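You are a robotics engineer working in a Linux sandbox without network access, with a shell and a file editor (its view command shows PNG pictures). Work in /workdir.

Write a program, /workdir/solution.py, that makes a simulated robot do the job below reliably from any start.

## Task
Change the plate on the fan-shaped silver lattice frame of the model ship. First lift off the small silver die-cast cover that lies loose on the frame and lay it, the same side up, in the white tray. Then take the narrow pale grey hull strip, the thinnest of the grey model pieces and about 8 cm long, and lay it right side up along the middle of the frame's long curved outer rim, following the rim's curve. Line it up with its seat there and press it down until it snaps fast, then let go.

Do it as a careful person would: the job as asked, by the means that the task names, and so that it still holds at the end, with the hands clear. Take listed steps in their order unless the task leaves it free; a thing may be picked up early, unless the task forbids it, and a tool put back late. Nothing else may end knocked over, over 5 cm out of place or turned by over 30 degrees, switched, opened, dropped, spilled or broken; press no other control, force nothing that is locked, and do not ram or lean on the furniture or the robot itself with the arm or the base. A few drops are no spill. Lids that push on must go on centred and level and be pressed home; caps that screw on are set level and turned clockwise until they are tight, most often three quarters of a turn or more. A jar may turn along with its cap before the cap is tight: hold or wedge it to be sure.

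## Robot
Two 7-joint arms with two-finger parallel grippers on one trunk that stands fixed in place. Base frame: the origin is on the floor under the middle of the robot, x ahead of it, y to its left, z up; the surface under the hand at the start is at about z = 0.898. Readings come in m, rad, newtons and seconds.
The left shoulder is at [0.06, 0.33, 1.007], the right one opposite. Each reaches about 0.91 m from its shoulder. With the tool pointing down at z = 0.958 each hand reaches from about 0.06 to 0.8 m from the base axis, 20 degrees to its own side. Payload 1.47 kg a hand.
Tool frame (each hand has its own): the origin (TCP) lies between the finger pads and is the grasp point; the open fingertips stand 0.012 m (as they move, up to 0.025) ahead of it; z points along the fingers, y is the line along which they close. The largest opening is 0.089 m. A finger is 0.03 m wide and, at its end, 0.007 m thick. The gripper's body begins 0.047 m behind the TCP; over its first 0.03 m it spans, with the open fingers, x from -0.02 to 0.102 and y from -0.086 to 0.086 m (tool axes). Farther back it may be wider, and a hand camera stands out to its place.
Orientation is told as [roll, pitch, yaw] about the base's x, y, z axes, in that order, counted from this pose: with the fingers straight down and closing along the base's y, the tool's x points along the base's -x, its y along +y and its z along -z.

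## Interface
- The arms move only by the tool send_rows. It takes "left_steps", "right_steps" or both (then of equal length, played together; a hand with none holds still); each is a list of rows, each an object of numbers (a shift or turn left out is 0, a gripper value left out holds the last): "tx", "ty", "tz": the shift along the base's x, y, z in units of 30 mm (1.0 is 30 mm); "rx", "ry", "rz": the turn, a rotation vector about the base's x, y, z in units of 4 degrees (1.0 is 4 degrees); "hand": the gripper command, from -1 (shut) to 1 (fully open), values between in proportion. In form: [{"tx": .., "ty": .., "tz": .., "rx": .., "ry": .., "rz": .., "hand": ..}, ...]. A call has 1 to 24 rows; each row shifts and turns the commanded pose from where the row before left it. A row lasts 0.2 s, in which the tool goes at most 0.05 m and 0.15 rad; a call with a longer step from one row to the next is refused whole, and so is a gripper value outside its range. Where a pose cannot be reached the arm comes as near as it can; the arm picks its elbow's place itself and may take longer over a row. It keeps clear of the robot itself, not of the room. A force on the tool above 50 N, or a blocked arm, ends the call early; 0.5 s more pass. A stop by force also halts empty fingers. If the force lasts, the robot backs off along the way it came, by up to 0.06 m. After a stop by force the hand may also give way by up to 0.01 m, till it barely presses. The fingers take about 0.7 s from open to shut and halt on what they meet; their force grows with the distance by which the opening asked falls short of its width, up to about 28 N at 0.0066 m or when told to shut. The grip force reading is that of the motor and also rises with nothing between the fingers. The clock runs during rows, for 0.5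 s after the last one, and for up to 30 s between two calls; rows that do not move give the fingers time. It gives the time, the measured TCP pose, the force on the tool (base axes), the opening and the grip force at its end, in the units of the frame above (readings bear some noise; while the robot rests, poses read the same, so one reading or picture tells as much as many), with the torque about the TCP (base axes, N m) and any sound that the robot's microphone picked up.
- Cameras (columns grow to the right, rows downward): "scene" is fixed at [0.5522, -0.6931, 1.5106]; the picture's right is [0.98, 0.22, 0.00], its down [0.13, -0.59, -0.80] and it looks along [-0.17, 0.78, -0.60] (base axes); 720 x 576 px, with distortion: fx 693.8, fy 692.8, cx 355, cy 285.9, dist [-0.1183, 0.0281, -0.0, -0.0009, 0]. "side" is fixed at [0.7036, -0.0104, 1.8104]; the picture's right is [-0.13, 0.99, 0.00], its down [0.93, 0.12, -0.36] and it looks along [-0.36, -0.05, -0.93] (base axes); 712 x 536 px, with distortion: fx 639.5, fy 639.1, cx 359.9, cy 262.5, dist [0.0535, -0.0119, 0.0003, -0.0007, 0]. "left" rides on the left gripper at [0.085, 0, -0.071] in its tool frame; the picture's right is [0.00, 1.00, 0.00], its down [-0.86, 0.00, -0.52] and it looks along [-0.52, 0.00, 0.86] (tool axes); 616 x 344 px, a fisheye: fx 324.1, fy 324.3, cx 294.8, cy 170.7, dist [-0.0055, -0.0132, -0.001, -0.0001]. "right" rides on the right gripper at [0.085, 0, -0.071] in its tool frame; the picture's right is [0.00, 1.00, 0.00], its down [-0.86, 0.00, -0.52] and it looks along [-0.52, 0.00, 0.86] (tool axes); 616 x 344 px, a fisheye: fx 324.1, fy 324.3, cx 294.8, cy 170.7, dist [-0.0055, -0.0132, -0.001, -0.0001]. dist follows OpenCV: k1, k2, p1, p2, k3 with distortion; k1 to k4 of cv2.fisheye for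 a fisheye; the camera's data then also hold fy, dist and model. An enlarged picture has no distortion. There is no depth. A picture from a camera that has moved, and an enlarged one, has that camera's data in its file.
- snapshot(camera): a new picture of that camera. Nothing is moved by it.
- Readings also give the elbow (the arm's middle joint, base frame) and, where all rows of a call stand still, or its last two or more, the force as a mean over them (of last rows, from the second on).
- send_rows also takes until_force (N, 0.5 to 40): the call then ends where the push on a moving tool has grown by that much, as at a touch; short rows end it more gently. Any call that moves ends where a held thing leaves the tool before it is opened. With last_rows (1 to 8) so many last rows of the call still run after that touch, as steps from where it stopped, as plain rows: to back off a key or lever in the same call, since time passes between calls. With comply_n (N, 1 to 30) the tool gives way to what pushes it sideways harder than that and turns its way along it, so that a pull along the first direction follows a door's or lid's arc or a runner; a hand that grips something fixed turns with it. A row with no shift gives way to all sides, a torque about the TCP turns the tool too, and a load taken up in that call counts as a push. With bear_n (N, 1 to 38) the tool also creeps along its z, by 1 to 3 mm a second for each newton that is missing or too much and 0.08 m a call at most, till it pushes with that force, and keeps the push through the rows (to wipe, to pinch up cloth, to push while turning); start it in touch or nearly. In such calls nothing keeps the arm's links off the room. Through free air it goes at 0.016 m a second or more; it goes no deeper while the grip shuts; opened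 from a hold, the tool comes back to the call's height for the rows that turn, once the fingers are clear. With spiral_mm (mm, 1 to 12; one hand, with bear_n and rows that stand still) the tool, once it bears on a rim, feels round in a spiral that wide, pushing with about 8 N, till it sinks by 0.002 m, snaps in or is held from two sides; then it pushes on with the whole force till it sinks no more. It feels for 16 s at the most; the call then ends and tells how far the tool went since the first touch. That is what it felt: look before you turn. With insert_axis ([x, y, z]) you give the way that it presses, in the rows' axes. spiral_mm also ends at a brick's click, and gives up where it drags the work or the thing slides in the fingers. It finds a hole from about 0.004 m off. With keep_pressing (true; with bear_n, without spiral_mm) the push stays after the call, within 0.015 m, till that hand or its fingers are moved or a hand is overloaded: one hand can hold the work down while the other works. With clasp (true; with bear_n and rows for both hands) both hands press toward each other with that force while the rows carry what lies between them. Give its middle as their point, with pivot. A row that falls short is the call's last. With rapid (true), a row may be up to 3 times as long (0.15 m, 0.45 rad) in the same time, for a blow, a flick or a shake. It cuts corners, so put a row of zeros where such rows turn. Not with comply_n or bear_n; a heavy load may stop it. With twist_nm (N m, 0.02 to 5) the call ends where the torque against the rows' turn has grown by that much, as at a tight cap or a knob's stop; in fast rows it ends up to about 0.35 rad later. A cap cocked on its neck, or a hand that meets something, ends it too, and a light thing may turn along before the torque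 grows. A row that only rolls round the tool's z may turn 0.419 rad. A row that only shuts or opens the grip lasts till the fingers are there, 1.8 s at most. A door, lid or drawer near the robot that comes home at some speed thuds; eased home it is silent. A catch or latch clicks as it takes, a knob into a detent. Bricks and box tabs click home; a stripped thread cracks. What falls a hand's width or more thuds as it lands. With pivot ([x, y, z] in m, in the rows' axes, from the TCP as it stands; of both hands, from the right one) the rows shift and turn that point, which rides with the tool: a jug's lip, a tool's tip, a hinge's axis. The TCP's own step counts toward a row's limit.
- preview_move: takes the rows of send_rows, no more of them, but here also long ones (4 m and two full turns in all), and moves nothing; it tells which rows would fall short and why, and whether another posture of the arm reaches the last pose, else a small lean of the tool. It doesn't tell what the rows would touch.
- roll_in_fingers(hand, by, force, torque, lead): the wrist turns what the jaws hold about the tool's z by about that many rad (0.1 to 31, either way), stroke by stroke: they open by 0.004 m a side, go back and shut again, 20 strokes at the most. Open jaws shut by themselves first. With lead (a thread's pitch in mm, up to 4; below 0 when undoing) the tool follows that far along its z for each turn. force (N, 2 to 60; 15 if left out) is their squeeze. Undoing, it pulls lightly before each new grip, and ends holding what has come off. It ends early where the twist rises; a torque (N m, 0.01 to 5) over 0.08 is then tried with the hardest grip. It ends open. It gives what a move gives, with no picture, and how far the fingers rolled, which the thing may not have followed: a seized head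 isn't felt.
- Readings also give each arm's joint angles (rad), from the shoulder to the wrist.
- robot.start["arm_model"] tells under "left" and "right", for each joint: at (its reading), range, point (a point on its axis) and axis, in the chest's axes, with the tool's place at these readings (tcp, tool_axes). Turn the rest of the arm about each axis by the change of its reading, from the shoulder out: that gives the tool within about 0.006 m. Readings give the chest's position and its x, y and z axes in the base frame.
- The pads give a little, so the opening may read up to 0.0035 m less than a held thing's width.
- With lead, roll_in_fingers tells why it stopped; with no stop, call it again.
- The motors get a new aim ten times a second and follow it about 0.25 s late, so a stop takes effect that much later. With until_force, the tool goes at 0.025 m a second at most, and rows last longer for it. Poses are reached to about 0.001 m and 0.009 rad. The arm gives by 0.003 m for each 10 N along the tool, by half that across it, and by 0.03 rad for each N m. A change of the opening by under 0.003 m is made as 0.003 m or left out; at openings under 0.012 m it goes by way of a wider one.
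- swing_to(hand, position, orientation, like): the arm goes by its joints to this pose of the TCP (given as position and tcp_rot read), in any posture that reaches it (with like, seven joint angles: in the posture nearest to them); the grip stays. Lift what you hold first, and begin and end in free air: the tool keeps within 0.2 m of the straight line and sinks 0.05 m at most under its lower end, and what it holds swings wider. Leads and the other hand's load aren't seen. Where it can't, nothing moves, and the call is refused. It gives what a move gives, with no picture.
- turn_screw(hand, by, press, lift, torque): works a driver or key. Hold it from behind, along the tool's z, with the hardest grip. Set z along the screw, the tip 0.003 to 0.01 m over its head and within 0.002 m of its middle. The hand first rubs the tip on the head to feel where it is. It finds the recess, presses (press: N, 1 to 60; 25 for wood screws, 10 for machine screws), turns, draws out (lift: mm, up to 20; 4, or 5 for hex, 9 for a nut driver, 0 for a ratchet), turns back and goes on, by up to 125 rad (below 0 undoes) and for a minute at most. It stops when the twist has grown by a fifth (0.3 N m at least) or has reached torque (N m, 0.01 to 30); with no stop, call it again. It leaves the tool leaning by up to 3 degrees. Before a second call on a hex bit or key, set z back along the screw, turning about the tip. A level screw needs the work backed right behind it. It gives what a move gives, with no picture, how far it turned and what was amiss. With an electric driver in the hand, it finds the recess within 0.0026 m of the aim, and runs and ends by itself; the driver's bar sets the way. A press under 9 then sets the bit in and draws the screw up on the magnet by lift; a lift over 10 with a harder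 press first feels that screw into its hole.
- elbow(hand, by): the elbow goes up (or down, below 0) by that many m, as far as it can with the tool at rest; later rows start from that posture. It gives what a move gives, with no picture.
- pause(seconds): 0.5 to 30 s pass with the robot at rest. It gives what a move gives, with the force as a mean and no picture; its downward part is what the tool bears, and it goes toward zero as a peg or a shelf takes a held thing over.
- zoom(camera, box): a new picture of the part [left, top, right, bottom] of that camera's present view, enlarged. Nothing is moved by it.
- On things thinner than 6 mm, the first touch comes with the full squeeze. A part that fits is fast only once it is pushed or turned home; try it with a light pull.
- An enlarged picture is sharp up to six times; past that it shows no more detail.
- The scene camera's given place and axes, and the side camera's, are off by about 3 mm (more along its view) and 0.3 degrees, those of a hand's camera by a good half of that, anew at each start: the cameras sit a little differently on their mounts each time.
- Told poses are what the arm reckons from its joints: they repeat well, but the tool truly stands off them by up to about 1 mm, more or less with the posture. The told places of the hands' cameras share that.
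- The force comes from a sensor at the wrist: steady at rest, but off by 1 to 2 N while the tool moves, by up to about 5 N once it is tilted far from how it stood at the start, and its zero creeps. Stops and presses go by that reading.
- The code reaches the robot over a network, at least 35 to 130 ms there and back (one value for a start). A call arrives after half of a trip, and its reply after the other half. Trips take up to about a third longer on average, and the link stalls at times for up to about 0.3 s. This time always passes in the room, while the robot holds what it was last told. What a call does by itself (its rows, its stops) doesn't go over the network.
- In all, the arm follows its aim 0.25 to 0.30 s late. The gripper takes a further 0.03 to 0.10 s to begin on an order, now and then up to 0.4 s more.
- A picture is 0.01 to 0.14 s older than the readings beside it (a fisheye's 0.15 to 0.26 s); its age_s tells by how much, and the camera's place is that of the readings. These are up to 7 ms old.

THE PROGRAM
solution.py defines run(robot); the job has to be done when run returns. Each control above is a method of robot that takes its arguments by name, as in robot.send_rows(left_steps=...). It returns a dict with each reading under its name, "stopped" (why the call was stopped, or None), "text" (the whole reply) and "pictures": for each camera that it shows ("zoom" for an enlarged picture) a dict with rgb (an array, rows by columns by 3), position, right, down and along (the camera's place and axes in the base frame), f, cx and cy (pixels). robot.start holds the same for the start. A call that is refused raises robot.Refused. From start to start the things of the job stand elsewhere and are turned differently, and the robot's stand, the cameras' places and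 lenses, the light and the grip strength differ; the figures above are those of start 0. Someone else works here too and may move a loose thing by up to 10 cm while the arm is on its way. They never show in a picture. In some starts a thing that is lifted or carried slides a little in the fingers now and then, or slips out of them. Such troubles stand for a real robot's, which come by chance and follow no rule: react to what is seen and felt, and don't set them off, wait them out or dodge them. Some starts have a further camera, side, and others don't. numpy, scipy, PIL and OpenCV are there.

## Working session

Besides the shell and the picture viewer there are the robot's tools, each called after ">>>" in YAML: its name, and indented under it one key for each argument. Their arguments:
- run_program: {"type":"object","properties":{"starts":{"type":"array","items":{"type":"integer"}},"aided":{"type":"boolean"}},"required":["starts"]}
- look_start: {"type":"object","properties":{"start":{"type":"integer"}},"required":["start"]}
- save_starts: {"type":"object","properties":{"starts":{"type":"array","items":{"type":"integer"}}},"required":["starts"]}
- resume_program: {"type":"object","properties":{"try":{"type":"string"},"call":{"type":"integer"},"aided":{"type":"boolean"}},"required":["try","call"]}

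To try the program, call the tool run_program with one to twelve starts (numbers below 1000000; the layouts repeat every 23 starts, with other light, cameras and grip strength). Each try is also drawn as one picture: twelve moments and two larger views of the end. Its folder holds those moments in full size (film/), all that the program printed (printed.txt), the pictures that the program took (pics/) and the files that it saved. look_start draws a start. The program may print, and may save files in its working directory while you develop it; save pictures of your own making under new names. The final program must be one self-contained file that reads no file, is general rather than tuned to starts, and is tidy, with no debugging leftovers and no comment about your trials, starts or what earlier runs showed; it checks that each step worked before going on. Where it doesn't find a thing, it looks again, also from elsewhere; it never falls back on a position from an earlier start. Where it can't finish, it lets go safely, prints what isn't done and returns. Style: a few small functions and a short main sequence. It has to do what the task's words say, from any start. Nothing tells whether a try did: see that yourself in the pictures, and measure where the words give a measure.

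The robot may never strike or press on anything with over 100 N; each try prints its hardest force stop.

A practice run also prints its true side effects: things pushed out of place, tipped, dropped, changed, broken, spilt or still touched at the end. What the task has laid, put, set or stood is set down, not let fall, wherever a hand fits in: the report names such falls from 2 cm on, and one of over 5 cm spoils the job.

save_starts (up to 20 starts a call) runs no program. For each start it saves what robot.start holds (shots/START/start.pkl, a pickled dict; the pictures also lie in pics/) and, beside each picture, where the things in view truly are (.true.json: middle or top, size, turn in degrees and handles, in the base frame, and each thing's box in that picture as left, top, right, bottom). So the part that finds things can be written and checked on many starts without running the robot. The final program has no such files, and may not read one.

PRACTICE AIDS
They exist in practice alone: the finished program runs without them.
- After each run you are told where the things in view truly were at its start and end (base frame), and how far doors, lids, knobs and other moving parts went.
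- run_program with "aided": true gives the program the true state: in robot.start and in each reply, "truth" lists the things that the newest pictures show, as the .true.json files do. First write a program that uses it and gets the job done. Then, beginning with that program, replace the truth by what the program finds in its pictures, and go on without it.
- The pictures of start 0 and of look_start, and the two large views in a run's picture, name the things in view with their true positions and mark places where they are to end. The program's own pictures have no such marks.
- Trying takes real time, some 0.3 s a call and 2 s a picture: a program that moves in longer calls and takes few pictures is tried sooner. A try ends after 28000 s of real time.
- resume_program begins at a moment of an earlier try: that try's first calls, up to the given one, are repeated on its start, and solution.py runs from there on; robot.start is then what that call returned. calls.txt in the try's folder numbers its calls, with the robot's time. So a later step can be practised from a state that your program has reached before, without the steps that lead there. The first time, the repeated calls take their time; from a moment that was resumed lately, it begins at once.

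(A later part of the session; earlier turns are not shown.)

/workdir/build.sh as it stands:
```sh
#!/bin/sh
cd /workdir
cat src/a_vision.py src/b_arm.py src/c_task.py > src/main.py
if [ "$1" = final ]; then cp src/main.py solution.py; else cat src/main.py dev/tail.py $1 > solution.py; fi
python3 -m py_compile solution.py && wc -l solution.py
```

```bash
cd /workdir; sed -n '236,290p' runs/084_start2/log.txt | grep -v -E 'snapshot|findg|find strip' | cut -c1-330; echo; grep -h -B4 -A3 'passed its limit' runs/039_start0/log.txt runs/051_start51/log.txt runs/052_start53/log.txt runs/082_start1/log.txt | grep -E '^ *[0-9]+ +[0-9.]+ [LR]|TRUE|^--' | cut -c1-200; ls runs/084_start2/pics | grep -E '^1[5-7].*png' | tr '\n' ' '
```

```text
135 zoom {'camera': 'right', 'box': [166, 126, 426, 256]}
      findZ strip (490.5 -166.2 901.1 | 0.35 -1.68 -177.20) 0.66 0.26
      findZ UPT (490.3 -162.5 901.0 | -0.67 1.74 -175.33) 0.83 0.76
      fit frame (476.3 -193.2 910.3 | 0.00 0.00 -0.20) -> (481.6 -188.0 907.7 | 0.20 -0.16 -0.61) 0.64
136 179.3 R send<open n=1  p=[498.1, -160.7, 955.5] rot=[0.2, 0.1, -85.9] F=[-0.5, 0.5, 0.1] op=18.7 g=0  
137 180.3 R send<follow n=2  p=[492.6, -162.6, 943.7] rot=[0.2, 0.0, -85.4] F=[-0.4, 0.5, 0.3] op=18.7 g=0  
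138 183.4 R send<touch_down n=24 {'until_force': 2.5} p=[492.5, -162.3, 934.2] rot=[0.1, 0.0, -85.4] F=[0.1, 0.4, 1.0] op=18.7 g=0 STOP the force on t 
139 184.7 R send<touch_down n=21 {'until_force': 2.5} p=[492.5, -162.3, 934.1] rot=[0.1, 0.0, -85.4] F=[-0.3, 0.5, 0.9] op=18.7 g=0 STOP the force on t 
140 185.5 R send<pick_strip n=1  p=[492.5, -162.3, 934.1] rot=[0.1, 0.1, -85.4] F=[-0.4, 0.4, 2.4] op=18.7 g=0  
141 186.5 R send<open n=1  p=[492.8, -162.7, 933.0] rot=[0.1, 0.0, -85.5] F=[-0.1, 0.3, 0.2] op=5.9 g=0  
142 187.4 R send<open n=1  p=[492.8, -162.6, 933.0] rot=[0.1, 0.0, -85.4] F=[-0.1, 0.4, 0.2] op=14.8 g=0  
143 188.8 R send<follow n=4  p=[491.9, -162.1, 949.2] rot=[0.1, 0.0, -85.4] F=[0.1, 0.6, 0.2] op=14.8 g=0  
144 189.6 R send<follow n=1  p=[492.2, -162.3, 982.1] rot=[0.2, 0.0, -85.4] F=[-0.2, 0.6, 0.0] op=14.8 g=0  
145 191.0 R send<open n=1  p=[492.5, -162.6, 982.1] rot=[0.1, 0.0, -85.4] F=[-0.4, 0.6, 0.3] op=88.9 g=0  
146 191.8 R send<follow n=1  p=[492.4, -162.2, 1017.7] rot=[-0.1, 0.0, -85.4] F=[0.1, 0.3, -0.1] op=88.9 g=0  
151 zoom {'camera': 'right', 'box': [193, 88, 386, 184]}
      findZ strip (489.8 -165.8 901.2 | -0.43 -0.90 -177.08) 0.69 0.48
      findZ UPT (489.5 -162.4 901.1 | -1.38 1.39 -175.20) 0.85 0.53
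      find frame (485.0 -190.8 902.4 | 0.19 -0.28 -0.24) 0.61 0.52
      find frame (479.5 -188.6 906.7 | 0.11 0.21 -0.27) 0.74 0.52
152 197.6 R send<open n=1  p=[492.8, -162.6, 1018.5] rot=[-0.1, 0.0, -85.5] F=[-0.1, 0.5, 0.1] op=24.6 g=0  
153 198.5 R send<follow n=2  p=[489.9, -162.4, 955.0] rot=[-0.2, 0.0, -85.5] F=[-0.1, 0.4, 0.1] op=24.6 g=0  
155 zoom {'camera': 'right', 'box': [165, 126, 425, 256]}
      findZ strip (489.6 -165.4 901.9 | -0.49 -1.08 -177.12) 0.64 0.62
      findZ UPT (489.4 -161.9 901.7 | -1.35 2.38 -175.22) 0.80 0.78
      fit frame (479.5 -188.6 906.7 | 0.00 0.00 -0.27) -> (479.8 -188.7 907.0 | 0.11 0.12 -0.28) 0.67
156 200.1 R send<open n=1  p=[489.7, -162.4, 955.3] rot=[-0.1, 0.0, -85.0] F=[-0.1, 0.6, 0.1] op=0.0 g=23  
157 201.1 R send<follow n=2  p=[495.4, -161.8, 942.9] rot=[-0.2, 0.0, -85.5] F=[-0.1, 0.6, 0.3] op=0.0 g=22  
158 205.8 R send<touch_down n=24 {'until_force': 2.5} p=[497.4, -160.5, 930.3] rot=[0.0, 0.3, -85.5] F=[-0.7, 0.8, 4.1] op=0.0 g=0 STOP the force on the tool passed its limit at 50 N (the readings are from after the stop); the commanded pose is now the mea {'heard': 'thud'}
      TRUE metal ship frame ([0.365, -0.199, 0.904], -94.0, 0)
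      TRUE narrow hull strip ([0.459, -0.152, 0.91], -7.0, 151)
159 207.5 R send<touch_down n=18 {'until_force': 2.5} p=[495.9, -161.1, 922.5] rot=[-0.2, 0.0, -85.5] F=[0.0, 0.3, 0.4] op=0.0 g=0 STOP the force on t 
      TRUE metal ship frame ([0.32, -0.209, 0.903], -101.0, 0)
      TRUE narrow hull strip ([0.385, -0.165, 0.906], 70.0, 14)
160 208.8 R send<touch_down n=10 {'until_force': 2.5} p=[495.9, -161.1, 922.5] rot=[-0.2, 0.0, -85.5] F=[-0.4, 0.2, 0.7] op=0.0 g=0 STOP the force on t 
161 212.3 R send<drag n=15 {'bear_n': 6} p=[513.2, -159.0, 922.5] rot=[-0.3, 0.1, -85.3] F=[-3.1, 0.5, 4.5] op=0.0 g=0  
162 213.3 R send<follow n=2  p=[513.5, -160.1, 995.7] rot=[-0.1, 0.0, -85.5] F=[-0.2, 0.3, -0.1] op=0.0 g=0  
163 214.1 R send<follow n=1  p=[513.8, -159.3, 997.8] rot=[-0.2, 0.0, -85.5] F=[-0.1, 0.3, 0.0] op=0.0 g=0  

      TRUE narrow hull strip ([0.507, -0.094, 0.908], 90.0, 1)
124 179.8 R send<press_home n=3 {'bear_n': 36} p=[510.7, -102.9, 933.0] rot=[2.8, 1.0, -88.6] F=[9.4, 3.5, 34.9] op=0.0 g=22  
125 181.0 R send<press_home n=3 {'bear_n': 36} p=[510.6, -103.0, 933.0] rot=[3.0, 1.1, -88.6] F=[11.3, 4.0, 35.6] op=0.0 g=22  
      TRUE metal ship frame ([0.418, -0.1, 0.903], -89.0, 0)
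126 182.1 R send<press_home n=3 {'bear_n': 36} p=[509.3, -102.8, 932.4] rot=[2.8, 0.7, -88.5] F=[0.3, 0.7, 0.2] op=2.9 g=24 STOP the force on the tool passed its limit at 58 N (the readings are from a
      TRUE metal ship frame ([0.414, -0.096, 0.903], -90.0, 0)
      TRUE narrow hull strip ([0.506, -0.088, 0.912], 91.0, 17)
127 183.4 R send<press_home n=3 {'bear_n': 36} p=[511.6, -102.2, 932.0] rot=[3.2, 0.5, -88.9] F=[-8.7, -3.0, 27.4] op=2.9 g=24  
--
 75 108.5 L send<open n=1  p=[477.0, -61.0, 956.7] rot=[0.1, -0.2, 179.7] F=[-0.1, 0.2, -0.1] op=15.6 g=0  
 76 109.9 L send<follow n=4  p=[503.8, -61.9, 943.2] rot=[-0.2, 0.1, -179.8] F=[-0.3, 0.8, 0.3] op=15.6 g=0  
 77 113.2 L send<touch_down n=24 {'until_force': 2.5} p=[504.4, -62.0, 932.3] rot=[-0.3, 0.1, -179.8] F=[0.2, 0.2, 0.2] op=15.6 g=0 STOP the force on t 
 78 114.5 L send<touch_down n=20 {'until_force': 2.5} p=[504.4, -62.0, 932.3] rot=[-0.3, 0.1, -179.8] F=[-0.5, 0.6, 3.6] op=15.6 g=0 STOP the force on t 
 79 115.7 L send<open n=1  p=[504.4, -61.9, 932.8] rot=[-0.3, 0.0, -179.8] F=[0.7, 0.3, 1.0] op=0.8 g=13 STOP the force on the tool passed its limit at 50 N (the readings are from after the stop); the
      TRUE narrow hull strip ([0.477, -0.066, 0.908], 5.0, 178)
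 80 117.0 L send<open n=1  p=[504.2, -61.8, 933.1] rot=[-0.3, -0.1, -179.8] F=[-0.2, 0.9, 1.2] op=10.0 g=0  
      TRUE narrow hull strip ([0.477, -0.066, 0.908], 4.0, 179)
--
276 299.3 L send<open n=1  p=[443.0, 18.9, 955.7] rot=[-0.2, 0.1, -87.1] F=[0.3, 0.7, -0.3] op=15.6 g=0  
277 300.5 L send<follow n=3  p=[441.6, 46.0, 943.1] rot=[0.2, -0.2, -87.1] F=[0.7, 0.4, -0.3] op=15.6 g=0  
278 303.7 L send<touch_down n=24 {'until_force': 2.5} p=[442.2, 45.3, 932.4] rot=[0.2, -0.2, -87.0] F=[0.8, 0.6, -0.2] op=15.6 g=0 STOP the force on t 
279 304.9 L send<touch_down n=20 {'until_force': 2.5} p=[442.2, 45.3, 932.4] rot=[0.1, -0.2, -87.1] F=[0.3, 0.8, 0.0] op=15.6 g=0 STOP the force on t 
280 306.0 L send<open n=1  p=[442.8, 45.3, 934.1] rot=[0.2, -0.3, -87.0] F=[0.7, 0.5, 0.1] op=5.6 g=0 STOP the force on the tool passed its limit at 50 N (the readings are from after the stop); the co
      TRUE narrow hull strip ([0.442, 0.017, 0.908], 88.0, 16)
281 307.0 L send<open n=1  p=[442.8, 45.2, 933.9] rot=[0.2, -0.3, -87.0] F=[0.4, 0.8, -0.1] op=14.8 g=0  
      TRUE narrow hull strip ([0.442, 0.017, 0.908], 88.0, 2)
--
 72 185.7 R send<follow n=5  p=[402.8, -149.9, 923.9] rot=[0.1, -0.1, -90.8] F=[-0.1, 0.0, -0.4] op=0.0 g=22  
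      TRUE metal ship frame ([0.287, -0.15, 0.903], -90.0, 0)
 73 186.7 R send<open n=1  p=[402.8, -149.9, 923.8] rot=[0.1, -0.1, -90.8] F=[-0.1, -0.2, -0.4] op=9.9 g=0  
      TRUE narrow hull strip ([0.386, -0.152, 0.9], -92.0, 24)
 74 187.6 R send<follow n=4  p=[402.7, -150.6, 925.1] rot=[0.1, -0.1, -90.8] F=[-0.1, -0.1, -0.5] op=9.9 g=0 STOP the force on the tool passed its limit at 50 N (the readings are from after the stop);
      TRUE narrow hull strip ([0.384, -0.152, 0.902], -90.0, 72)
 75 188.8 R send<follow n=3  p=[402.9, -149.9, 938.9] rot=[0.1, 0.0, -90.8] F=[0.1, -0.2, -0.5] op=9.9 g=0  
 76 189.8 R send<follow n=2  p=[402.1, -150.3, 983.1] rot=[0.1, 0.0, -90.8] F=[0.0, 0.3, -0.4] op=9.9 g=0  
--
392 536.6 L send<touch_down n=24 {'until_force': 2.5} p=[557.8, -51.9, 933.7] rot=[0.1, -0.1, -92.0] F=[-0.1, 0.6, 1.1] op=0.0 g=22 STOP the force on t 
393 537.9 L send<touch_down n=21 {'until_force': 2.5} p=[558.0, -52.0, 933.7] rot=[0.1, -0.1, -92.0] F=[0.0, 0.8, 1.9] op=0.0 g=23 STOP the force on t 
      TRUE metal ship frame ([0.482, -0.055, 0.903], -91.0, 0)
      TRUE narrow hull strip ([0.562, -0.058, 0.907], -92.0, 12)
394 540.2 L send<drag n=15 {'bear_n': 6} p=[556.4, -51.9, 933.6] rot=[0.4, -0.3, -91.9] F=[0.2, 0.1, 1.6] op=0.0 g=23 STOP the force on the tool passed its limit at 50 N (the readings are from after t
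      TRUE narrow hull strip ([0.562, -0.058, 0.908], -90.0, 2)
395 541.3 L send<follow n=2  p=[557.2, -51.2, 997.7] rot=[0.4, -0.2, -91.9] F=[0.2, 0.4, 0.2] op=0.0 g=22  
      TRUE narrow hull strip ([0.562, -0.058, 0.908], -90.0, 8)
--
521 714.6 L send<follow n=15  p=[456.1, 202.0, 950.4] rot=[0.2, -0.3, -90.2] F=[0.5, 1.1, 0.4] op=9.2 g=18  
      TRUE narrow hull strip ([0.457, 0.222, 0.926], -92.0, 19)
522 720.0 L send<touch_down n=24 {'until_force': 2.5} p=[455.9, 202.4, 926.8] rot=[0.2, -0.2, -90.1] F=[1.2, 0.8, 1.0] op=9.2 g=19  
      TRUE narrow hull strip ([0.456, 0.223, 0.903], -93.0, 14)
523 721.4 L send<touch_down n=14 {'until_force': 2.5} p=[454.7, 202.0, 927.2] rot=[0.1, -0.1, -90.1] F=[1.7, 0.0, 0.8] op=0.7 g=0 STOP the force on the tool passed its limit at 50 N (the readings are 
      TRUE narrow hull strip ([0.46, 0.223, 0.9], -94.0, 15)
524 723.3 L send<open n=1  p=[454.5, 202.5, 925.5] rot=[0.0, 0.0, -90.1] F=[0.6, 1.0, 0.8] op=9.9 g=0  
      TRUE narrow hull strip ([0.462, 0.223, 0.899], -95.0, 4)
150_scene.png 151_right.png 152_left.png 153_side.png 156_right.png 157_zoom.png 170_scene.png 171_right.png 172_left.png 173_side.png 174_zoom.png 177_right.png 178_zoom.png 
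```

```bash
cd /workdir; ./build.sh; rm -rf src_v9; cp -r src src_v9
```

```text
927 solution.py
```

>>> run_program:
  starts: [1,22,95,79,80,103,104,105,106,107]
  aided: true

```text
start 1: the program ran to its end; ended at 477 s after 322 calls; force stops 0; side effects: none; picture: runs/085_start1/film.png
truly, at the start (base frame, m): die-cast hull cover middle [0.513, -0.051, 0.912], turned -90.0 degrees; parts tray top [0.72, 0.0, 0.903], turned -90.0 degrees; metal ship frame middle [0.482, -0.05, 0.903], turned -90.0 degrees; narrow hull strip middle [0.449, 0.198, 0.899], turned -90.0 degrees; starboard frame screw middle [0.401, -0.094, 0.913], turned to -0.0 degrees (shut 0.0, open 3240.0); phone middle [0.695, 0.293, 0.906], turned -96.0 degrees; tweezers middle [0.696, 0.13, 0.905], turned -21.0 degrees; tweezers leg middle [0.691, 0.138, 0.905], turned to -0.0 degrees (shut 0.0, open 5.0); strip of black tape middle [0.649, -0.161, 0.9], turned -90.0 degrees; cable clip middle [0.657, 0.405, 0.906], turned -62.0 degrees; remote number 9 key middle [0.751, 0.21, 0.917], slid to -0.0 (shut 0.0, open 0.001); remote number 8 key middle [0.754, 0.22, 0.917], slid to -0.0 (shut 0.0, open 0.001); remote number 7 key middle [0.757, 0.231, 0.917], slid to -0.0 (shut 0.0, open 0.001); remote number 6 key middle [0.761, 0.207, 0.917], slid to -0.0 (shut 0.0, open 0.001); remote number 5 key middle [0.764, 0.217, 0.917], slid to -0.0 (shut 0.0, open 0.001); remote number 4 key middle [0.767, 0.227, 0.917], slid to -0.0 (shut 0.0, open 0.001)
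truly, at the end (base frame, m): die-cast hull cover middle [0.713, 0.0, 0.909], turned -91.0 degrees; parts tray top [0.72, 0.0, 0.903], turned -90.0 degrees; metal ship frame middle [0.482, -0.05, 0.903], turned -89.0 degrees; bridge deck middle [0.448, 0.713, 0.907], turned -90.0 degrees; model holder stand middle [0.66, -0.442, 0.93], turned -90.0 degrees; pipette middle [0.643, 0.508, 0.905], turned 8.0 degrees; black pigment tub middle [0.634, -0.589, 0.922], turned -90.0 degrees; white charging plug middle [0.627, 0.569, 0.9], turned 180.0 degrees; cable clip middle [0.657, 0.405, 0.906], turned -62.0 degrees; work light key middle [0.673, 0.543, 0.936], slid to -0.0 (shut 0.0, open 0.001); mixing cup middle [0.681, 0.49, 0.92], turned -50.0 degrees; starboard frame screw middle [0.402, -0.095, 0.913], turned to 0.0 degrees (shut 0.0, open 3240.0); hand drill grip middle [0.697, -0.441, 0.914], turned -86.0 degrees
truly, parts that move: starboard frame screw turns from 0 (shut) to 3240 (open) degrees: -0 at the start, -0 to -0 on the way, 0 at the end; tweezers leg turns from 0 (shut) to 5 (open) degrees: -0 at the start, -0 to -0 on the way, -0 at the end; remote number 9 key slides from 0 (shut) to 1 (open) mm: -0 at the start, -0 to -0 on the way, -0 at the end; remote number 8 key slides from 0 (shut) to 1 (open) mm: -0 at the start, -0 to -0 on the way, -0 at the end; remote number 7 key slides from 0 (shut) to 1 (open) mm: -0 at the start, -0 to -0 on the way, -0 at the end; remote number 6 key slides from 0 (shut) to 1 (open) mm: -0 at the start, -0 to -0 on the way, -0 at the end; remote number 5 key slides from 0 (shut) to 1 (open) mm: -0 at the start, -0 to -0 on the way, -0 at the end; remote number 4 key slides from 0 (shut) to 1 (open) mm: -0 at the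 start, -0 to -0 on the way, -0 at the end
slips 4 short 0

start 22: the program ran to its end; ended at 124 s after 87 calls; force stops 0; side effects: none; picture: runs/085_start22/film.png
truly, at the start (base frame, m): die-cast hull cover middle [0.471, -0.208, 0.912], turned -90.0 degrees; parts tray top [0.72, -0.05, 0.903], turned -90.0 degrees; metal ship frame middle [0.44, -0.207, 0.903], turned -90.0 degrees; narrow hull strip middle [0.449, 0.148, 0.899], turned -90.0 degrees; strip of black tape middle [0.649, -0.211, 0.9], turned -90.0 degrees; computer mouse middle [0.711, -0.337, 0.918], turned -78.0 degrees; model holder stand middle [0.66, -0.492, 0.93], turned -90.0 degrees; nipper handle middle [0.711, -0.227, 0.904], turned to -0.0 degrees (shut 0.0, open 16.0); pink sanding stick middle [0.701, -0.435, 0.902], turned -28.0 degrees; tweezers middle [0.696, 0.08, 0.905], turned -21.0 degrees; tweezers leg middle [0.691, 0.088, 0.905], turned to -0.0 degrees (shut 0.0, open 5.0); window insert middle [0.734, -0.388, 0.901], turned -40.0 degrees; hand drill grip middle [0.697, -0.491, 0.914], turned -86.0 degrees; sprue nippers middle [0.757, -0.23, 0.904], turned -106.0 degrees; short sanding stick middle [0.727, -0.43, 0.901], turned -33.0 degrees; window insert middle [0.743, -0.398, 0.901], turned -28.0 degrees
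truly, at the end (base frame, m): die-cast hull cover middle [0.717, -0.048, 0.909], turned -93.0 degrees; parts tray top [0.72, -0.05, 0.903], turned -90.0 degrees; metal ship frame middle [0.439, -0.207, 0.903], turned -90.0 degrees; bridge deck middle [0.448, 0.663, 0.907], turned -90.0 degrees; model holder stand middle [0.66, -0.492, 0.93], turned -90.0 degrees; narrow hull strip middle [0.525, -0.209, 0.909], turned -90.0 degrees; pipette middle [0.643, 0.458, 0.905], turned 8.0 degrees; white charging plug middle [0.627, 0.519, 0.9], turned 180.0 degrees; work light key middle [0.673, 0.493, 0.936], slid to -0.0 (shut 0.0, open 0.001); cable clip middle [0.657, 0.355, 0.906], turned -62.0 degrees; mixing cup middle [0.681, 0.44, 0.92], turned -50.0 degrees; black pigment tub middle [0.634, -0.639, 0.922], turned -90.0 degrees; camera record key middle [0.683, 0.595, 0.949], slid to -0.0 (shut 0.0, open 0.001); water bottle cap middle [0.45, 0.86, 1.051], turned -90.0 degrees; pocket work light middle [0.693, 0.488, 0.915], turned -90.0 degrees; hand drill grip middle [0.697, -0.491, 0.914], turned -86.0 degrees
truly, parts that move: nipper handle turns from 0 (shut) to 16 (open) degrees: -0 at the start, -0 to -0 on the way, -0 at the end; tweezers leg turns from 0 (shut) to 5 (open) degrees: -0 at the start, -0 to -0 on the way, -0 at the end; work light key slides from 0 (shut) to 1 (open) mm: -0 at the start, -0 to -0 on the way, -0 at the end; camera record key slides from 0 (shut) to 1 (open) mm: -0 at the start, -0 to -0 on the way, -0 at the end; port frame screw turns from 0 (shut) to 3240 (open) degrees: -0 at the start, -0 to -0 on the way, 0 at the end; starboard frame screw turns from 0 (shut) to 3240 (open) degrees: -0 at the start, -0 to -0 on the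 way, 0 at the end; torch button slides from 0 (shut) to 2 (open) mm: -0 at the start, -0 to -0 on the way, -0 at the end; remote channel down key slides from 0 (shut) to 1 (open) mm: -0 at the start, -0 to -0 on the way, -0 at the end
slips 0 short 0

start 95: the program ran to its end; ended at 1310 s after 1015 calls; force stops 0; side effects: spine strip tipped; picture: runs/085_start95/film.png
truly, at the start (base frame, m): die-cast hull cover middle [0.511, -0.101, 0.912], turned -90.0 degrees; parts tray top [0.72, -0.05, 0.903], turned -90.0 degrees; metal ship frame middle [0.48, -0.1, 0.903], turned -90.0 degrees; narrow hull strip middle [0.449, 0.148, 0.899], turned -90.0 degrees; strip of black tape middle [0.649, -0.211, 0.9], turned -90.0 degrees; tweezers middle [0.696, 0.08, 0.905], turned -21.0 degrees; tweezers leg middle [0.691, 0.088, 0.905], turned to -0.0 degrees (shut 0.0, open 5.0); phone middle [0.695, 0.243, 0.906], turned -96.0 degrees; nipper handle middle [0.711, -0.227, 0.904], turned to -0.0 degrees (shut 0.0, open 16.0); remote number 9 key middle [0.751, 0.16, 0.917], slid to -0.0 (shut 0.0, open 0.001); parts tray middle [0.72, -0.05, 0.91], turned -90.0 degrees; remote number 8 key middle [0.754, 0.17, 0.917], slid to -0.0 (shut 0.0, open 0.001); cable clip middle [0.657, 0.355, 0.906], turned -62.0 degrees; measuring cup middle [0.764, 0.11, 0.916], turned -90.0 degrees; remote number 6 key middle [0.761, 0.157, 0.917], slid to -0.0 (shut 0.0, open 0.001); remote number 7 key middle [0.757, 0.181, 0.917], slid to -0.0 (shut 0.0, open 0.001)
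truly, at the end (base frame, m): die-cast hull cover middle [0.719, -0.045, 0.909], turned 91.0 degrees; parts tray top [0.72, -0.05, 0.903], turned -90.0 degrees; metal ship frame middle [0.479, -0.103, 0.903], turned -92.0 degrees; bridge deck middle [0.448, 0.663, 0.907], turned -90.0 degrees; model holder stand middle [0.66, -0.492, 0.93], turned -90.0 degrees; pipette middle [0.643, 0.458, 0.905], turned 8.0 degrees; white charging plug middle [0.627, 0.519, 0.9], turned 180.0 degrees; work light key middle [0.673, 0.493, 0.936], slid to -0.0 (shut 0.0, open 0.001); cable clip middle [0.657, 0.355, 0.906], turned -62.0 degrees; mixing cup middle [0.681, 0.44, 0.92], turned -50.0 degrees; black pigment tub middle [0.634, -0.639, 0.922], turned -90.0 degrees; water bottle cap middle [0.45, 0.86, 1.051], turned -90.0 degrees; pocket work light middle [0.693, 0.488, 0.915], turned -90.0 degrees; hand drill grip middle [0.697, -0.491, 0.914], turned -86.0 degrees
truly, parts that move: tweezers leg turns from 0 (shut) to 5 (open) degrees: -0 at the start, -0 to -0 on the way, -0 at the end; nipper handle turns from 0 (shut) to 16 (open) degrees: -0 at the start, -0 to -0 on the way, -0 at the end; remote number 9 key slides from 0 (shut) to 1 (open) mm: -0 at the start, -0 to -0 on the way, -0 at the end; remote number 8 key slides from 0 (shut) to 1 (open) mm: -0 at the start, -0 to -0 on the way, -0 at the end; remote number 6 key slides from 0 (shut) to 1 (open) mm: -0 at the start, -0 to -0 on the way, -0 at the end; remote number 7 key slides from 0 (shut) to 1 (open) mm: -0 at the start, -0 to -0 on the way, -0 at the end; work light key slides from 0 (shut) to 1 (open) mm: -0 at the start, -0 to -0 on the way, -0 at the end; port frame screw turns from 0 (shut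) to 3240 (open) degrees: -0 at the start, -0 to -0 on the way, 0 at the end
Not done: snapping the strip onto the rim (it is not seen to sit fast in its seat).
slips 2 short 0

start 79: the program ran to its end; ended at 676 s after 534 calls; force stops 0; side effects: spine strip tipped; picture: runs/085_start79/film.png
truly, at the start (base frame, m): die-cast hull cover middle [0.458, -0.051, 0.912], turned -90.0 degrees; parts tray top [0.67, 0.0, 0.903], turned -90.0 degrees; metal ship frame middle [0.427, -0.05, 0.903], turned -90.0 degrees; narrow hull strip middle [0.399, 0.198, 0.899], turned -90.0 degrees; strip of black tape middle [0.599, -0.161, 0.9], turned -90.0 degrees; nipper handle middle [0.661, -0.177, 0.904], turned to -0.0 degrees (shut 0.0, open 16.0); tweezers middle [0.646, 0.13, 0.905], turned -21.0 degrees; parts tray middle [0.67, 0.0, 0.91], turned -90.0 degrees; tweezers leg middle [0.641, 0.138, 0.905], turned to -0.0 degrees (shut 0.0, open 5.0); computer mouse middle [0.661, -0.287, 0.918], turned -78.0 degrees; phone middle [0.645, 0.293, 0.906], turned -96.0 degrees; sprue nippers middle [0.707, -0.18, 0.904], turned -106.0 degrees; cable clip middle [0.607, 0.405, 0.906], turned -62.0 degrees; remote number 7 key middle [0.707, 0.231, 0.917], slid to -0.0 (shut 0.0, open 0.001); remote number 6 key middle [0.711, 0.207, 0.917], slid to -0.0 (shut 0.0, open 0.001); measuring cup middle [0.714, 0.16, 0.916], turned -90.0 degrees
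truly, at the end (base frame, m): die-cast hull cover middle [0.669, -0.002, 0.909], turned -92.0 degrees; parts tray top [0.67, 0.0, 0.903], turned -90.0 degrees; metal ship frame middle [0.437, -0.05, 0.903], turned -91.0 degrees; model holder stand middle [0.61, -0.442, 0.93], turned -90.0 degrees; pipette middle [0.593, 0.508, 0.905], turned 8.0 degrees; bridge deck middle [0.398, 0.713, 0.907], turned -90.0 degrees; black pigment tub middle [0.584, -0.589, 0.922], turned -90.0 degrees; cable clip middle [0.607, 0.405, 0.906], turned -62.0 degrees; white charging plug middle [0.577, 0.569, 0.9], turned 180.0 degrees; work light key middle [0.623, 0.543, 0.936], slid to -0.0 (shut 0.0, open 0.001); mixing cup middle [0.631, 0.49, 0.92], turned -50.0 degrees; hand drill grip middle [0.647, -0.441, 0.914], turned -86.0 degrees; pocket work light middle [0.643, 0.538, 0.915], turned -90.0 degrees; lamp remote key middle [0.663, 0.443, 0.922], slid to -0.0 (shut 0.0, open 0.001); work light dimmer key middle [0.667, 0.543, 0.936], slid to -0.0 (shut 0.0, open 0.001); pink sanding stick middle [0.651, -0.385, 0.902], turned -28.0 degrees
truly, parts that move: nipper handle turns from 0 (shut) to 16 (open) degrees: -0 at the start, -0 to -0 on the way, -0 at the end; tweezers leg turns from 0 (shut) to 5 (open) degrees: -0 at the start, -0 to -0 on the way, -0 at the end; remote number 7 key slides from 0 (shut) to 1 (open) mm: -0 at the start, -0 to -0 on the way, -0 at the end; remote number 6 key slides from 0 (shut) to 1 (open) mm: -0 at the start, -0 to -0 on the way, -0 at the end; remote number 5 key slides from 0 (shut) to 1 (open) mm: -0 at the start, -0 to -0 on the way, -0 at the end; starboard frame screw turns from 0 (shut) to 3240 (open) degrees: -0 at the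 start, -0 to -0 on the way, 0 at the end; port frame screw turns from 0 (shut) to 3240 (open) degrees: -0 at the start, -0 to -0 on the way, 0 at the end; work light key slides from 0 (shut) to 1 (open) mm: -0 at the start, -0 to -0 on the way, -0 at the end
Not done: snapping the strip onto the rim (the strip is nowhere to be seen).
slips 3 short 0

start 80: the program ran to its end; ended at 108 s after 74 calls; force stops 0; side effects: none; picture: runs/085_start80/film.png
truly, at the start (base frame, m): die-cast hull cover middle [0.421, -0.169, 0.912], turned -90.0 degrees; parts tray top [0.67, -0.05, 0.903], turned -90.0 degrees; metal ship frame middle [0.39, -0.168, 0.903], turned -90.0 degrees; starboard frame screw middle [0.309, -0.212, 0.913], turned to -0.0 degrees (shut 0.0, open 3240.0); port frame screw middle [0.309, -0.124, 0.913], turned to -0.0 degrees (shut 0.0, open 3240.0); strip of black tape middle [0.599, -0.211, 0.9], turned -90.0 degrees; narrow hull strip middle [0.399, 0.148, 0.899], turned -90.0 degrees; computer mouse middle [0.661, -0.337, 0.918], turned -78.0 degrees; nipper handle middle [0.661, -0.227, 0.904], turned to -0.0 degrees (shut 0.0, open 16.0); model holder stand middle [0.61, -0.492, 0.93], turned -90.0 degrees; window insert middle [0.649, -0.402, 0.901], turned -19.0 degrees; window insert middle [0.659, -0.403, 0.901], turned -7.0 degrees; pink sanding stick middle [0.651, -0.435, 0.902], turned -28.0 degrees; window insert middle [0.669, -0.408, 0.901], turned -63.0 degrees; window insert middle [0.676, -0.398, 0.901], turned -86.0 degrees; window insert middle [0.684, -0.388, 0.901], turned -40.0 degrees
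truly, at the end (base frame, m): die-cast hull cover middle [0.675, -0.054, 0.909], turned 89.0 degrees; parts tray top [0.67, -0.05, 0.903], turned -90.0 degrees; metal ship frame middle [0.389, -0.168, 0.903], turned -90.0 degrees; bridge deck middle [0.398, 0.663, 0.907], turned -90.0 degrees; model holder stand middle [0.61, -0.492, 0.93], turned -90.0 degrees; pipette middle [0.593, 0.458, 0.905], turned 8.0 degrees; white charging plug middle [0.577, 0.519, 0.9], turned 180.0 degrees; work light key middle [0.623, 0.493, 0.936], slid to -0.0 (shut 0.0, open 0.001); mixing cup middle [0.631, 0.44, 0.92], turned -50.0 degrees; cable clip middle [0.607, 0.355, 0.906], turned -62.0 degrees; black pigment tub middle [0.584, -0.639, 0.922], turned -90.0 degrees; pocket work light middle [0.643, 0.488, 0.915], turned -90.0 degrees; hand drill grip middle [0.647, -0.491, 0.914], turned -86.0 degrees; narrow hull strip middle [0.475, -0.17, 0.909], turned -90.0 degrees; work light dimmer key middle [0.667, 0.493, 0.936], slid to -0.0 (shut 0.0, open 0.001); port frame screw middle [0.309, -0.124, 0.913], turned to 0.0 degrees (shut 0.0, open 3240.0)
truly, parts that move: starboard frame screw turns from 0 (shut) to 3240 (open) degrees: -0 at the start, -0 to -0 on the way, 0 at the end; port frame screw turns from 0 (shut) to 3240 (open) degrees: -0 at the start, -0 to -0 on the way, 0 at the end; nipper handle turns from 0 (shut) to 16 (open) degrees: -0 at the start, -0 to -0 on the way, -0 at the end; work light key slides from 0 (shut) to 1 (open) mm: -0 at the start, -0 to -0 on the way, -0 at the end; tweezers leg turns from 0 (shut) to 5 (open) degrees: -0 at the start, -0 to -0 on the way, -0 at the end; remote number 9 key slides from 0 (shut) to 1 (open) mm: -0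 at the start, -0 to -0 on the way, -0 at the end; remote number 8 key slides from 0 (shut) to 1 (open) mm: -0 at the start, -0 to -0 on the way, -0 at the end; remote number 7 key slides from 0 (shut) to 1 (open) mm: -0 at the start, -0 to -0 on the way, -0 at the end
slips 0 short 0

start 103: the program ran to its end; ended at 225 s after 166 calls; force stops 0; side effects: none; picture: runs/085_start103/film.png
truly, at the start (base frame, m): die-cast hull cover middle [0.421, -0.169, 0.912], turned -90.0 degrees; parts tray top [0.67, -0.05, 0.903], turned -90.0 degrees; metal ship frame middle [0.39, -0.168, 0.903], turned -90.0 degrees; narrow hull strip middle [0.399, 0.148, 0.899], turned -90.0 degrees; tweezers middle [0.646, 0.08, 0.905], turned -21.0 degrees; tweezers leg middle [0.641, 0.088, 0.905], turned to -0.0 degrees (shut 0.0, open 5.0); strip of black tape middle [0.599, -0.211, 0.9], turned -90.0 degrees; phone middle [0.645, 0.243, 0.906], turned -96.0 degrees; parts tray middle [0.67, -0.05, 0.91], turned -90.0 degrees; remote number 9 key middle [0.701, 0.16, 0.917], slid to -0.0 (shut 0.0, open 0.001); measuring cup middle [0.714, 0.11, 0.916], turned -90.0 degrees; remote number 8 key middle [0.704, 0.17, 0.917], slid to -0.0 (shut 0.0, open 0.001); remote number 6 key middle [0.711, 0.157, 0.917], slid to -0.0 (shut 0.0, open 0.001); remote number 5 key middle [0.714, 0.167, 0.917], slid to -0.0 (shut 0.0, open 0.001); wooden stick middle [0.723, 0.127, 0.911], turned 141.0 degrees; remote number 3 key middle [0.721, 0.154, 0.917], slid to -0.0 (shut 0.0, open 0.001)
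truly, at the end (base frame, m): die-cast hull cover middle [0.67, -0.045, 0.909], turned 89.0 degrees; parts tray top [0.67, -0.05, 0.903], turned -90.0 degrees; metal ship frame middle [0.389, -0.168, 0.903], turned -90.0 degrees; bridge deck middle [0.398, 0.663, 0.907], turned -90.0 degrees; starboard frame screw middle [0.309, -0.212, 0.913], turned to 0.0 degrees (shut 0.0, open 3240.0); model holder stand middle [0.61, -0.492, 0.93], turned -90.0 degrees; pipette middle [0.593, 0.458, 0.905], turned 8.0 degrees; white charging plug middle [0.577, 0.519, 0.9], turned 180.0 degrees; work light key middle [0.623, 0.493, 0.936], slid to -0.0 (shut 0.0, open 0.001); mixing cup middle [0.631, 0.44, 0.92], turned -50.0 degrees; cable clip middle [0.607, 0.355, 0.906], turned -62.0 degrees; black pigment tub middle [0.584, -0.639, 0.922], turned -90.0 degrees; pocket work light middle [0.643, 0.488, 0.915], turned -90.0 degrees; hand drill grip middle [0.647, -0.491, 0.914], turned -86.0 degrees; narrow hull strip middle [0.475, -0.17, 0.909], turned -89.0 degrees; pink sanding stick middle [0.651, -0.435, 0.902], turned -28.0 degrees
truly, parts that move: tweezers leg turns from 0 (shut) to 5 (open) degrees: -0 at the start, -0 to -0 on the way, -0 at the end; remote number 9 key slides from 0 (shut) to 1 (open) mm: -0 at the start, -0 to -0 on the way, -0 at the end; remote number 8 key slides from 0 (shut) to 1 (open) mm: -0 at the start, -0 to -0 on the way, -0 at the end; remote number 6 key slides from 0 (shut) to 1 (open) mm: -0 at the start, -0 to -0 on the way, -0 at the end; remote number 5 key slides from 0 (shut) to 1 (open) mm: -0 at the start, -0 to -0 on the way, -0 at the end; remote number 3 key slides from 0 (shut) to 1 (open) mm: -0 at the start, -0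 to -0 on the way, -0 at the end; work light key slides from 0 (shut) to 1 (open) mm: -0 at the start, -0 to -0 on the way, -0 at the end; nipper handle turns from 0 (shut) to 16 (open) degrees: -0 at the start, -0 to -0 on the way, -0 at the end
slips 2 short 0

start 104: the program ran to its end; ended at 132 s after 102 calls; force stops 0; side effects: none; picture: runs/085_start104/film.png
truly, at the start (base frame, m): die-cast hull cover middle [0.42, -0.151, 0.912], turned -90.0 degrees; parts tray top [0.62, -0.1, 0.903], turned -90.0 degrees; metal ship frame middle [0.389, -0.15, 0.903], turned -90.0 degrees; narrow hull strip middle [0.349, 0.098, 0.899], turned -90.0 degrees; strip of black tape middle [0.549, -0.261, 0.9], turned -90.0 degrees; tweezers middle [0.596, 0.03, 0.905], turned -21.0 degrees; tweezers leg middle [0.591, 0.038, 0.905], turned to -0.0 degrees (shut 0.0, open 5.0); nipper handle middle [0.611, -0.277, 0.904], turned to -0.0 degrees (shut 0.0, open 16.0); phone middle [0.595, 0.193, 0.906], turned -96.0 degrees; parts tray middle [0.62, -0.1, 0.91], turned -90.0 degrees; remote number 9 key middle [0.651, 0.11, 0.917], slid to -0.0 (shut 0.0, open 0.001); computer mouse middle [0.611, -0.387, 0.918], turned -78.0 degrees; remote number 8 key middle [0.654, 0.12, 0.917], slid to -0.0 (shut 0.0, open 0.001); remote number 6 key middle [0.661, 0.107, 0.917], slid to -0.0 (shut 0.0, open 0.001); remote number 7 key middle [0.657, 0.131, 0.917], slid to -0.0 (shut 0.0, open 0.001); measuring cup middle [0.664, 0.06, 0.916], turned -90.0 degrees
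truly, at the end (base frame, m): die-cast hull cover middle [0.619, -0.094, 0.909], turned -92.0 degrees; parts tray top [0.62, -0.1, 0.903], turned -90.0 degrees; metal ship frame middle [0.388, -0.15, 0.903], turned -90.0 degrees; bridge deck middle [0.348, 0.613, 0.907], turned -90.0 degrees; white charging plug middle [0.527, 0.469, 0.9], turned 180.0 degrees; work light key middle [0.573, 0.443, 0.936], slid to -0.0 (shut 0.0, open 0.001); pipette middle [0.543, 0.408, 0.905], turned 8.0 degrees; model holder stand middle [0.56, -0.542, 0.93], turned -90.0 degrees; mixing cup middle [0.581, 0.39, 0.92], turned -50.0 degrees; starboard frame screw middle [0.308, -0.194, 0.913], turned to 0.0 degrees (shut 0.0, open 3240.0); pocket work light middle [0.593, 0.438, 0.915], turned -90.0 degrees; work light dimmer key middle [0.617, 0.443, 0.936], slid to -0.0 (shut 0.0, open 0.001); cable clip middle [0.557, 0.305, 0.906], turned -62.0 degrees; water bottle cap middle [0.35, 0.81, 1.051], turned -90.0 degrees; window insert middle [0.599, -0.452, 0.901], turned -19.0 degrees; hand drill grip middle [0.597, -0.541, 0.914], turned -86.0 degrees
truly, parts that move: tweezers leg turns from 0 (shut) to 5 (open) degrees: -0 at the start, -0 to -0 on the way, -0 at the end; nipper handle turns from 0 (shut) to 16 (open) degrees: -0 at the start, -0 to -0 on the way, -0 at the end; remote number 9 key slides from 0 (shut) to 1 (open) mm: -0 at the start, -0 to -0 on the way, -0 at the end; remote number 8 key slides from 0 (shut) to 1 (open) mm: -0 at the start, -0 to -0 on the way, -0 at the end; remote number 6 key slides from 0 (shut) to 1 (open) mm: -0 at the start, -0 to -0 on the way, -0 at the end; remote number 7 key slides from 0 (shut) to 1 (open) mm: -0 at the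 start, -0 to -0 on the way, -0 at the end; work light key slides from 0 (shut) to 1 (open) mm: -0 at the start, -0 to -0 on the way, -0 at the end; work light dimmer key slides from 0 (shut) to 1 (open) mm: -0 at the start, -0 to -0 on the way, -0 at the end
slips 1 short 0

start 105: the program ran to its end; ended at 106 s after 73 calls; force stops 0; side effects: none; picture: runs/085_start105/film.png
truly, at the start (base frame, m): die-cast hull cover middle [0.421, -0.187, 0.912], turned -90.0 degrees; parts tray top [0.67, 0.0, 0.903], turned -90.0 degrees; metal ship frame middle [0.39, -0.186, 0.903], turned -90.0 degrees; starboard frame screw middle [0.309, -0.23, 0.913], turned to -0.0 degrees (shut 0.0, open 3240.0); port frame screw middle [0.309, -0.142, 0.913], turned to -0.0 degrees (shut 0.0, open 3240.0); narrow hull strip middle [0.399, 0.198, 0.899], turned -90.0 degrees; strip of black tape middle [0.599, -0.161, 0.9], turned -90.0 degrees; tweezers middle [0.646, 0.13, 0.905], turned -21.0 degrees; tweezers leg middle [0.641, 0.138, 0.905], turned to -0.0 degrees (shut 0.0, open 5.0); parts tray middle [0.67, 0.0, 0.91], turned -90.0 degrees; nipper handle middle [0.661, -0.177, 0.904], turned to -0.0 degrees (shut 0.0, open 16.0); computer mouse middle [0.661, -0.287, 0.918], turned -78.0 degrees; phone middle [0.645, 0.293, 0.906], turned -96.0 degrees; remote number 9 key middle [0.701, 0.21, 0.917], slid to -0.0 (shut 0.0, open 0.001); measuring cup middle [0.714, 0.16, 0.916], turned -90.0 degrees; model holder stand middle [0.61, -0.442, 0.93], turned -90.0 degrees
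truly, at the end (base frame, m): die-cast hull cover middle [0.666, -0.002, 0.909], turned -92.0 degrees; parts tray top [0.67, 0.0, 0.903], turned -90.0 degrees; metal ship frame middle [0.39, -0.186, 0.903], turned -90.0 degrees; model holder stand middle [0.61, -0.442, 0.93], turned -90.0 degrees; pipette middle [0.593, 0.508, 0.905], turned 8.0 degrees; bridge deck middle [0.398, 0.713, 0.907], turned -90.0 degrees; black pigment tub middle [0.584, -0.589, 0.922], turned -90.0 degrees; cable clip middle [0.607, 0.405, 0.906], turned -62.0 degrees; white charging plug middle [0.577, 0.569, 0.9], turned 180.0 degrees; work light key middle [0.623, 0.543, 0.936], slid to -0.0 (shut 0.0, open 0.001); mixing cup middle [0.631, 0.49, 0.92], turned -50.0 degrees; narrow hull strip middle [0.475, -0.188, 0.909], turned -90.0 degrees; hand drill grip middle [0.647, -0.441, 0.914], turned -86.0 degrees; pocket work light middle [0.643, 0.538, 0.915], turned -90.0 degrees; lamp remote key middle [0.663, 0.443, 0.922], slid to -0.0 (shut 0.0, open 0.001); work light dimmer key middle [0.667, 0.543, 0.936], slid to -0.0 (shut 0.0, open 0.001)
truly, parts that move: starboard frame screw turns from 0 (shut) to 3240 (open) degrees: -0 at the start, -0 to -0 on the way, 0 at the end; port frame screw turns from 0 (shut) to 3240 (open) degrees: -0 at the start, -0 to -0 on the way, 0 at the end; tweezers leg turns from 0 (shut) to 5 (open) degrees: -0 at the start, -0 to -0 on the way, -0 at the end; nipper handle turns from 0 (shut) to 16 (open) degrees: -0 at the start, -0 to -0 on the way, -0 at the end; remote number 9 key slides from 0 (shut) to 1 (open) mm: -0 at the start, -0 to -0 on the way, -0 at the end; work light key slides from 0 (shut) to 1 (open) mm: -0 at the start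, -0 to -0 on the way, -0 at the end; lamp remote key slides from 0 (shut) to 1 (open) mm: -0 at the start, -0 to -0 on the way, -0 at the end; remote number 6 key slides from 0 (shut) to 1 (open) mm: -0 at the start, -0 to -0 on the way, -0 at the end
slips 0 short 0

start 106: the program ran to its end; ended at 197 s after 142 calls; force stops 0; side effects: none; picture: runs/085_start106/film.png
truly, at the start (base frame, m): die-cast hull cover middle [0.427, -0.101, 0.912], turned -90.0 degrees; parts tray top [0.72, -0.05, 0.903], turned -90.0 degrees; metal ship frame middle [0.396, -0.1, 0.903], turned -90.0 degrees; starboard frame screw middle [0.315, -0.144, 0.913], turned to -0.0 degrees (shut 0.0, open 3240.0); narrow hull strip middle [0.449, 0.148, 0.899], turned -90.0 degrees; strip of black tape middle [0.649, -0.211, 0.9], turned -90.0 degrees; tweezers middle [0.696, 0.08, 0.905], turned -21.0 degrees; tweezers leg middle [0.691, 0.088, 0.905], turned to -0.0 degrees (shut 0.0, open 5.0); phone middle [0.695, 0.243, 0.906], turned -96.0 degrees; nipper handle middle [0.711, -0.227, 0.904], turned to -0.0 degrees (shut 0.0, open 16.0); parts tray middle [0.72, -0.05, 0.91], turned -90.0 degrees; cable clip middle [0.657, 0.355, 0.906], turned -62.0 degrees; measuring cup middle [0.764, 0.11, 0.916], turned -90.0 degrees
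truly, at the end (base frame, m): die-cast hull cover middle [0.717, -0.046, 0.909], turned -92.0 degrees; parts tray top [0.72, -0.05, 0.903], turned -90.0 degrees; metal ship frame middle [0.398, -0.099, 0.903], turned -90.0 degrees; starboard frame screw middle [0.317, -0.143, 0.913], turned to 0.0 degrees (shut 0.0, open 3240.0); model holder stand middle [0.66, -0.492, 0.93], turned -90.0 degrees; pipette middle [0.643, 0.458, 0.905], turned 8.0 degrees; white charging plug middle [0.627, 0.519, 0.9], turned 180.0 degrees; work light key middle [0.673, 0.493, 0.936], slid to -0.0 (shut 0.0, open 0.001); cable clip middle [0.657, 0.355, 0.906], turned -62.0 degrees; mixing cup middle [0.681, 0.44, 0.92], turned -50.0 degrees; black pigment tub middle [0.634, -0.639, 0.922], turned -90.0 degrees; pocket work light middle [0.693, 0.488, 0.915], turned -90.0 degrees; hand drill grip middle [0.697, -0.491, 0.914], turned -86.0 degrees
truly, parts that move: starboard frame screw turns from 0 (shut) to 3240 (open) degrees: -0 at the start, -0 to -0 on the way, 0 at the end; tweezers leg turns from 0 (shut) to 5 (open) degrees: -0 at the start, -0 to -0 on the way, -0 at the end; nipper handle turns from 0 (shut) to 16 (open) degrees: -0 at the start, -0 to -0 on the way, -0 at the end; work light key slides from 0 (shut) to 1 (open) mm: -0 at the start, -0 to -0 on the way, -0 at the end; port frame screw turns from 0 (shut) to 3240 (open) degrees: -0 at the start, -0 to -0 on the way, 0 at the end; remote number 9 key slides from 0 (shut) to 1 (open) mm: -0 at the start, -0 to -0 on the way, -0 at the end; remote number 8 key slides from 0 (shut) to 1 (open) mm: -0 at the start, -0 to -0 on the way, -0 at the end; remote number 7 key slides from 0 (shut) to 1 (open) mm: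 -0 at the start, -0 to -0 on the way, -0 at the end
slips 3 short 0

start 107: the program ran to its end; ended at 117 s after 79 calls; force stops 0; side effects: none; picture: runs/085_start107/film.png
truly, at the start (base frame, m): die-cast hull cover middle [0.319, -0.101, 0.912], turned -90.0 degrees; parts tray top [0.62, -0.05, 0.903], turned -90.0 degrees; metal ship frame middle [0.288, -0.1, 0.903], turned -90.0 degrees; starboard frame screw middle [0.207, -0.144, 0.913], turned to -0.0 degrees (shut 0.0, open 3240.0); narrow hull strip middle [0.349, 0.148, 0.899], turned -90.0 degrees; port frame screw middle [0.207, -0.056, 0.913], turned to -0.0 degrees (shut 0.0, open 3240.0); strip of black tape middle [0.549, -0.211, 0.9], turned -90.0 degrees; tweezers middle [0.596, 0.08, 0.905], turned -21.0 degrees; tweezers leg middle [0.591, 0.088, 0.905], turned to -0.0 degrees (shut 0.0, open 5.0); nipper handle middle [0.611, -0.227, 0.904], turned to -0.0 degrees (shut 0.0, open 16.0); computer mouse middle [0.611, -0.337, 0.918], turned -78.0 degrees; phone middle [0.595, 0.243, 0.906], turned -96.0 degrees; parts tray middle [0.62, -0.05, 0.91], turned -90.0 degrees; remote number 9 key middle [0.651, 0.16, 0.917], slid to -0.0 (shut 0.0, open 0.001); remote number 8 key middle [0.654, 0.17, 0.917], slid to -0.0 (shut 0.0, open 0.001); remote number 6 key middle [0.661, 0.157, 0.917], slid to -0.0 (shut 0.0, open 0.001)
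truly, at the end (base frame, m): die-cast hull cover middle [0.619, -0.056, 0.909], turned 89.0 degrees; parts tray top [0.62, -0.05, 0.903], turned -90.0 degrees; metal ship frame middle [0.288, -0.1, 0.903], turned -90.0 degrees; model holder stand middle [0.56, -0.492, 0.93], turned -90.0 degrees; pipette middle [0.543, 0.458, 0.905], turned 8.0 degrees; work light key middle [0.573, 0.493, 0.936], slid to -0.0 (shut 0.0, open 0.001); bridge deck middle [0.348, 0.663, 0.907], turned -90.0 degrees; white charging plug middle [0.527, 0.519, 0.9], turned 180.0 degrees; mixing cup middle [0.581, 0.44, 0.92], turned -50.0 degrees; cable clip middle [0.557, 0.355, 0.906], turned -62.0 degrees; pocket work light middle [0.593, 0.488, 0.915], turned -90.0 degrees; hand drill grip middle [0.597, -0.491, 0.914], turned -86.0 degrees; work light dimmer key middle [0.617, 0.493, 0.936], slid to -0.0 (shut 0.0, open 0.001); black pigment tub middle [0.534, -0.639, 0.922], turned -90.0 degrees; lamp remote key middle [0.613, 0.393, 0.922], slid to -0.0 (shut 0.0, open 0.001); pink sanding stick middle [0.601, -0.435, 0.902], turned -28.0 degrees
truly, parts that move: starboard frame screw turns from 0 (shut) to 3240 (open) degrees: -0 at the start, -0 to -0 on the way, 0 at the end; port frame screw turns from 0 (shut) to 3240 (open) degrees: -0 at the start, -0 to -0 on the way, 0 at the end; tweezers leg turns from 0 (shut) to 5 (open) degrees: -0 at the start, -0 to -0 on the way, -0 at the end; nipper handle turns from 0 (shut) to 16 (open) degrees: -0 at the start, -0 to -0 on the way, -0 at the end; remote number 9 key slides from 0 (shut) to 1 (open) mm: -0 at the start, -0 to -0 on the way, -0 at the end; remote number 8 key slides from 0 (shut) to 1 (open) mm: -0 at the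 start, -0 to -0 on the way, -0 at the end; remote number 6 key slides from 0 (shut) to 1 (open) mm: -0 at the start, -0 to -0 on the way, -0 at the end; work light key slides from 0 (shut) to 1 (open) mm: -0 at the start, -0 to -0 on the way, -0 at the end
slips 0 short 0
```

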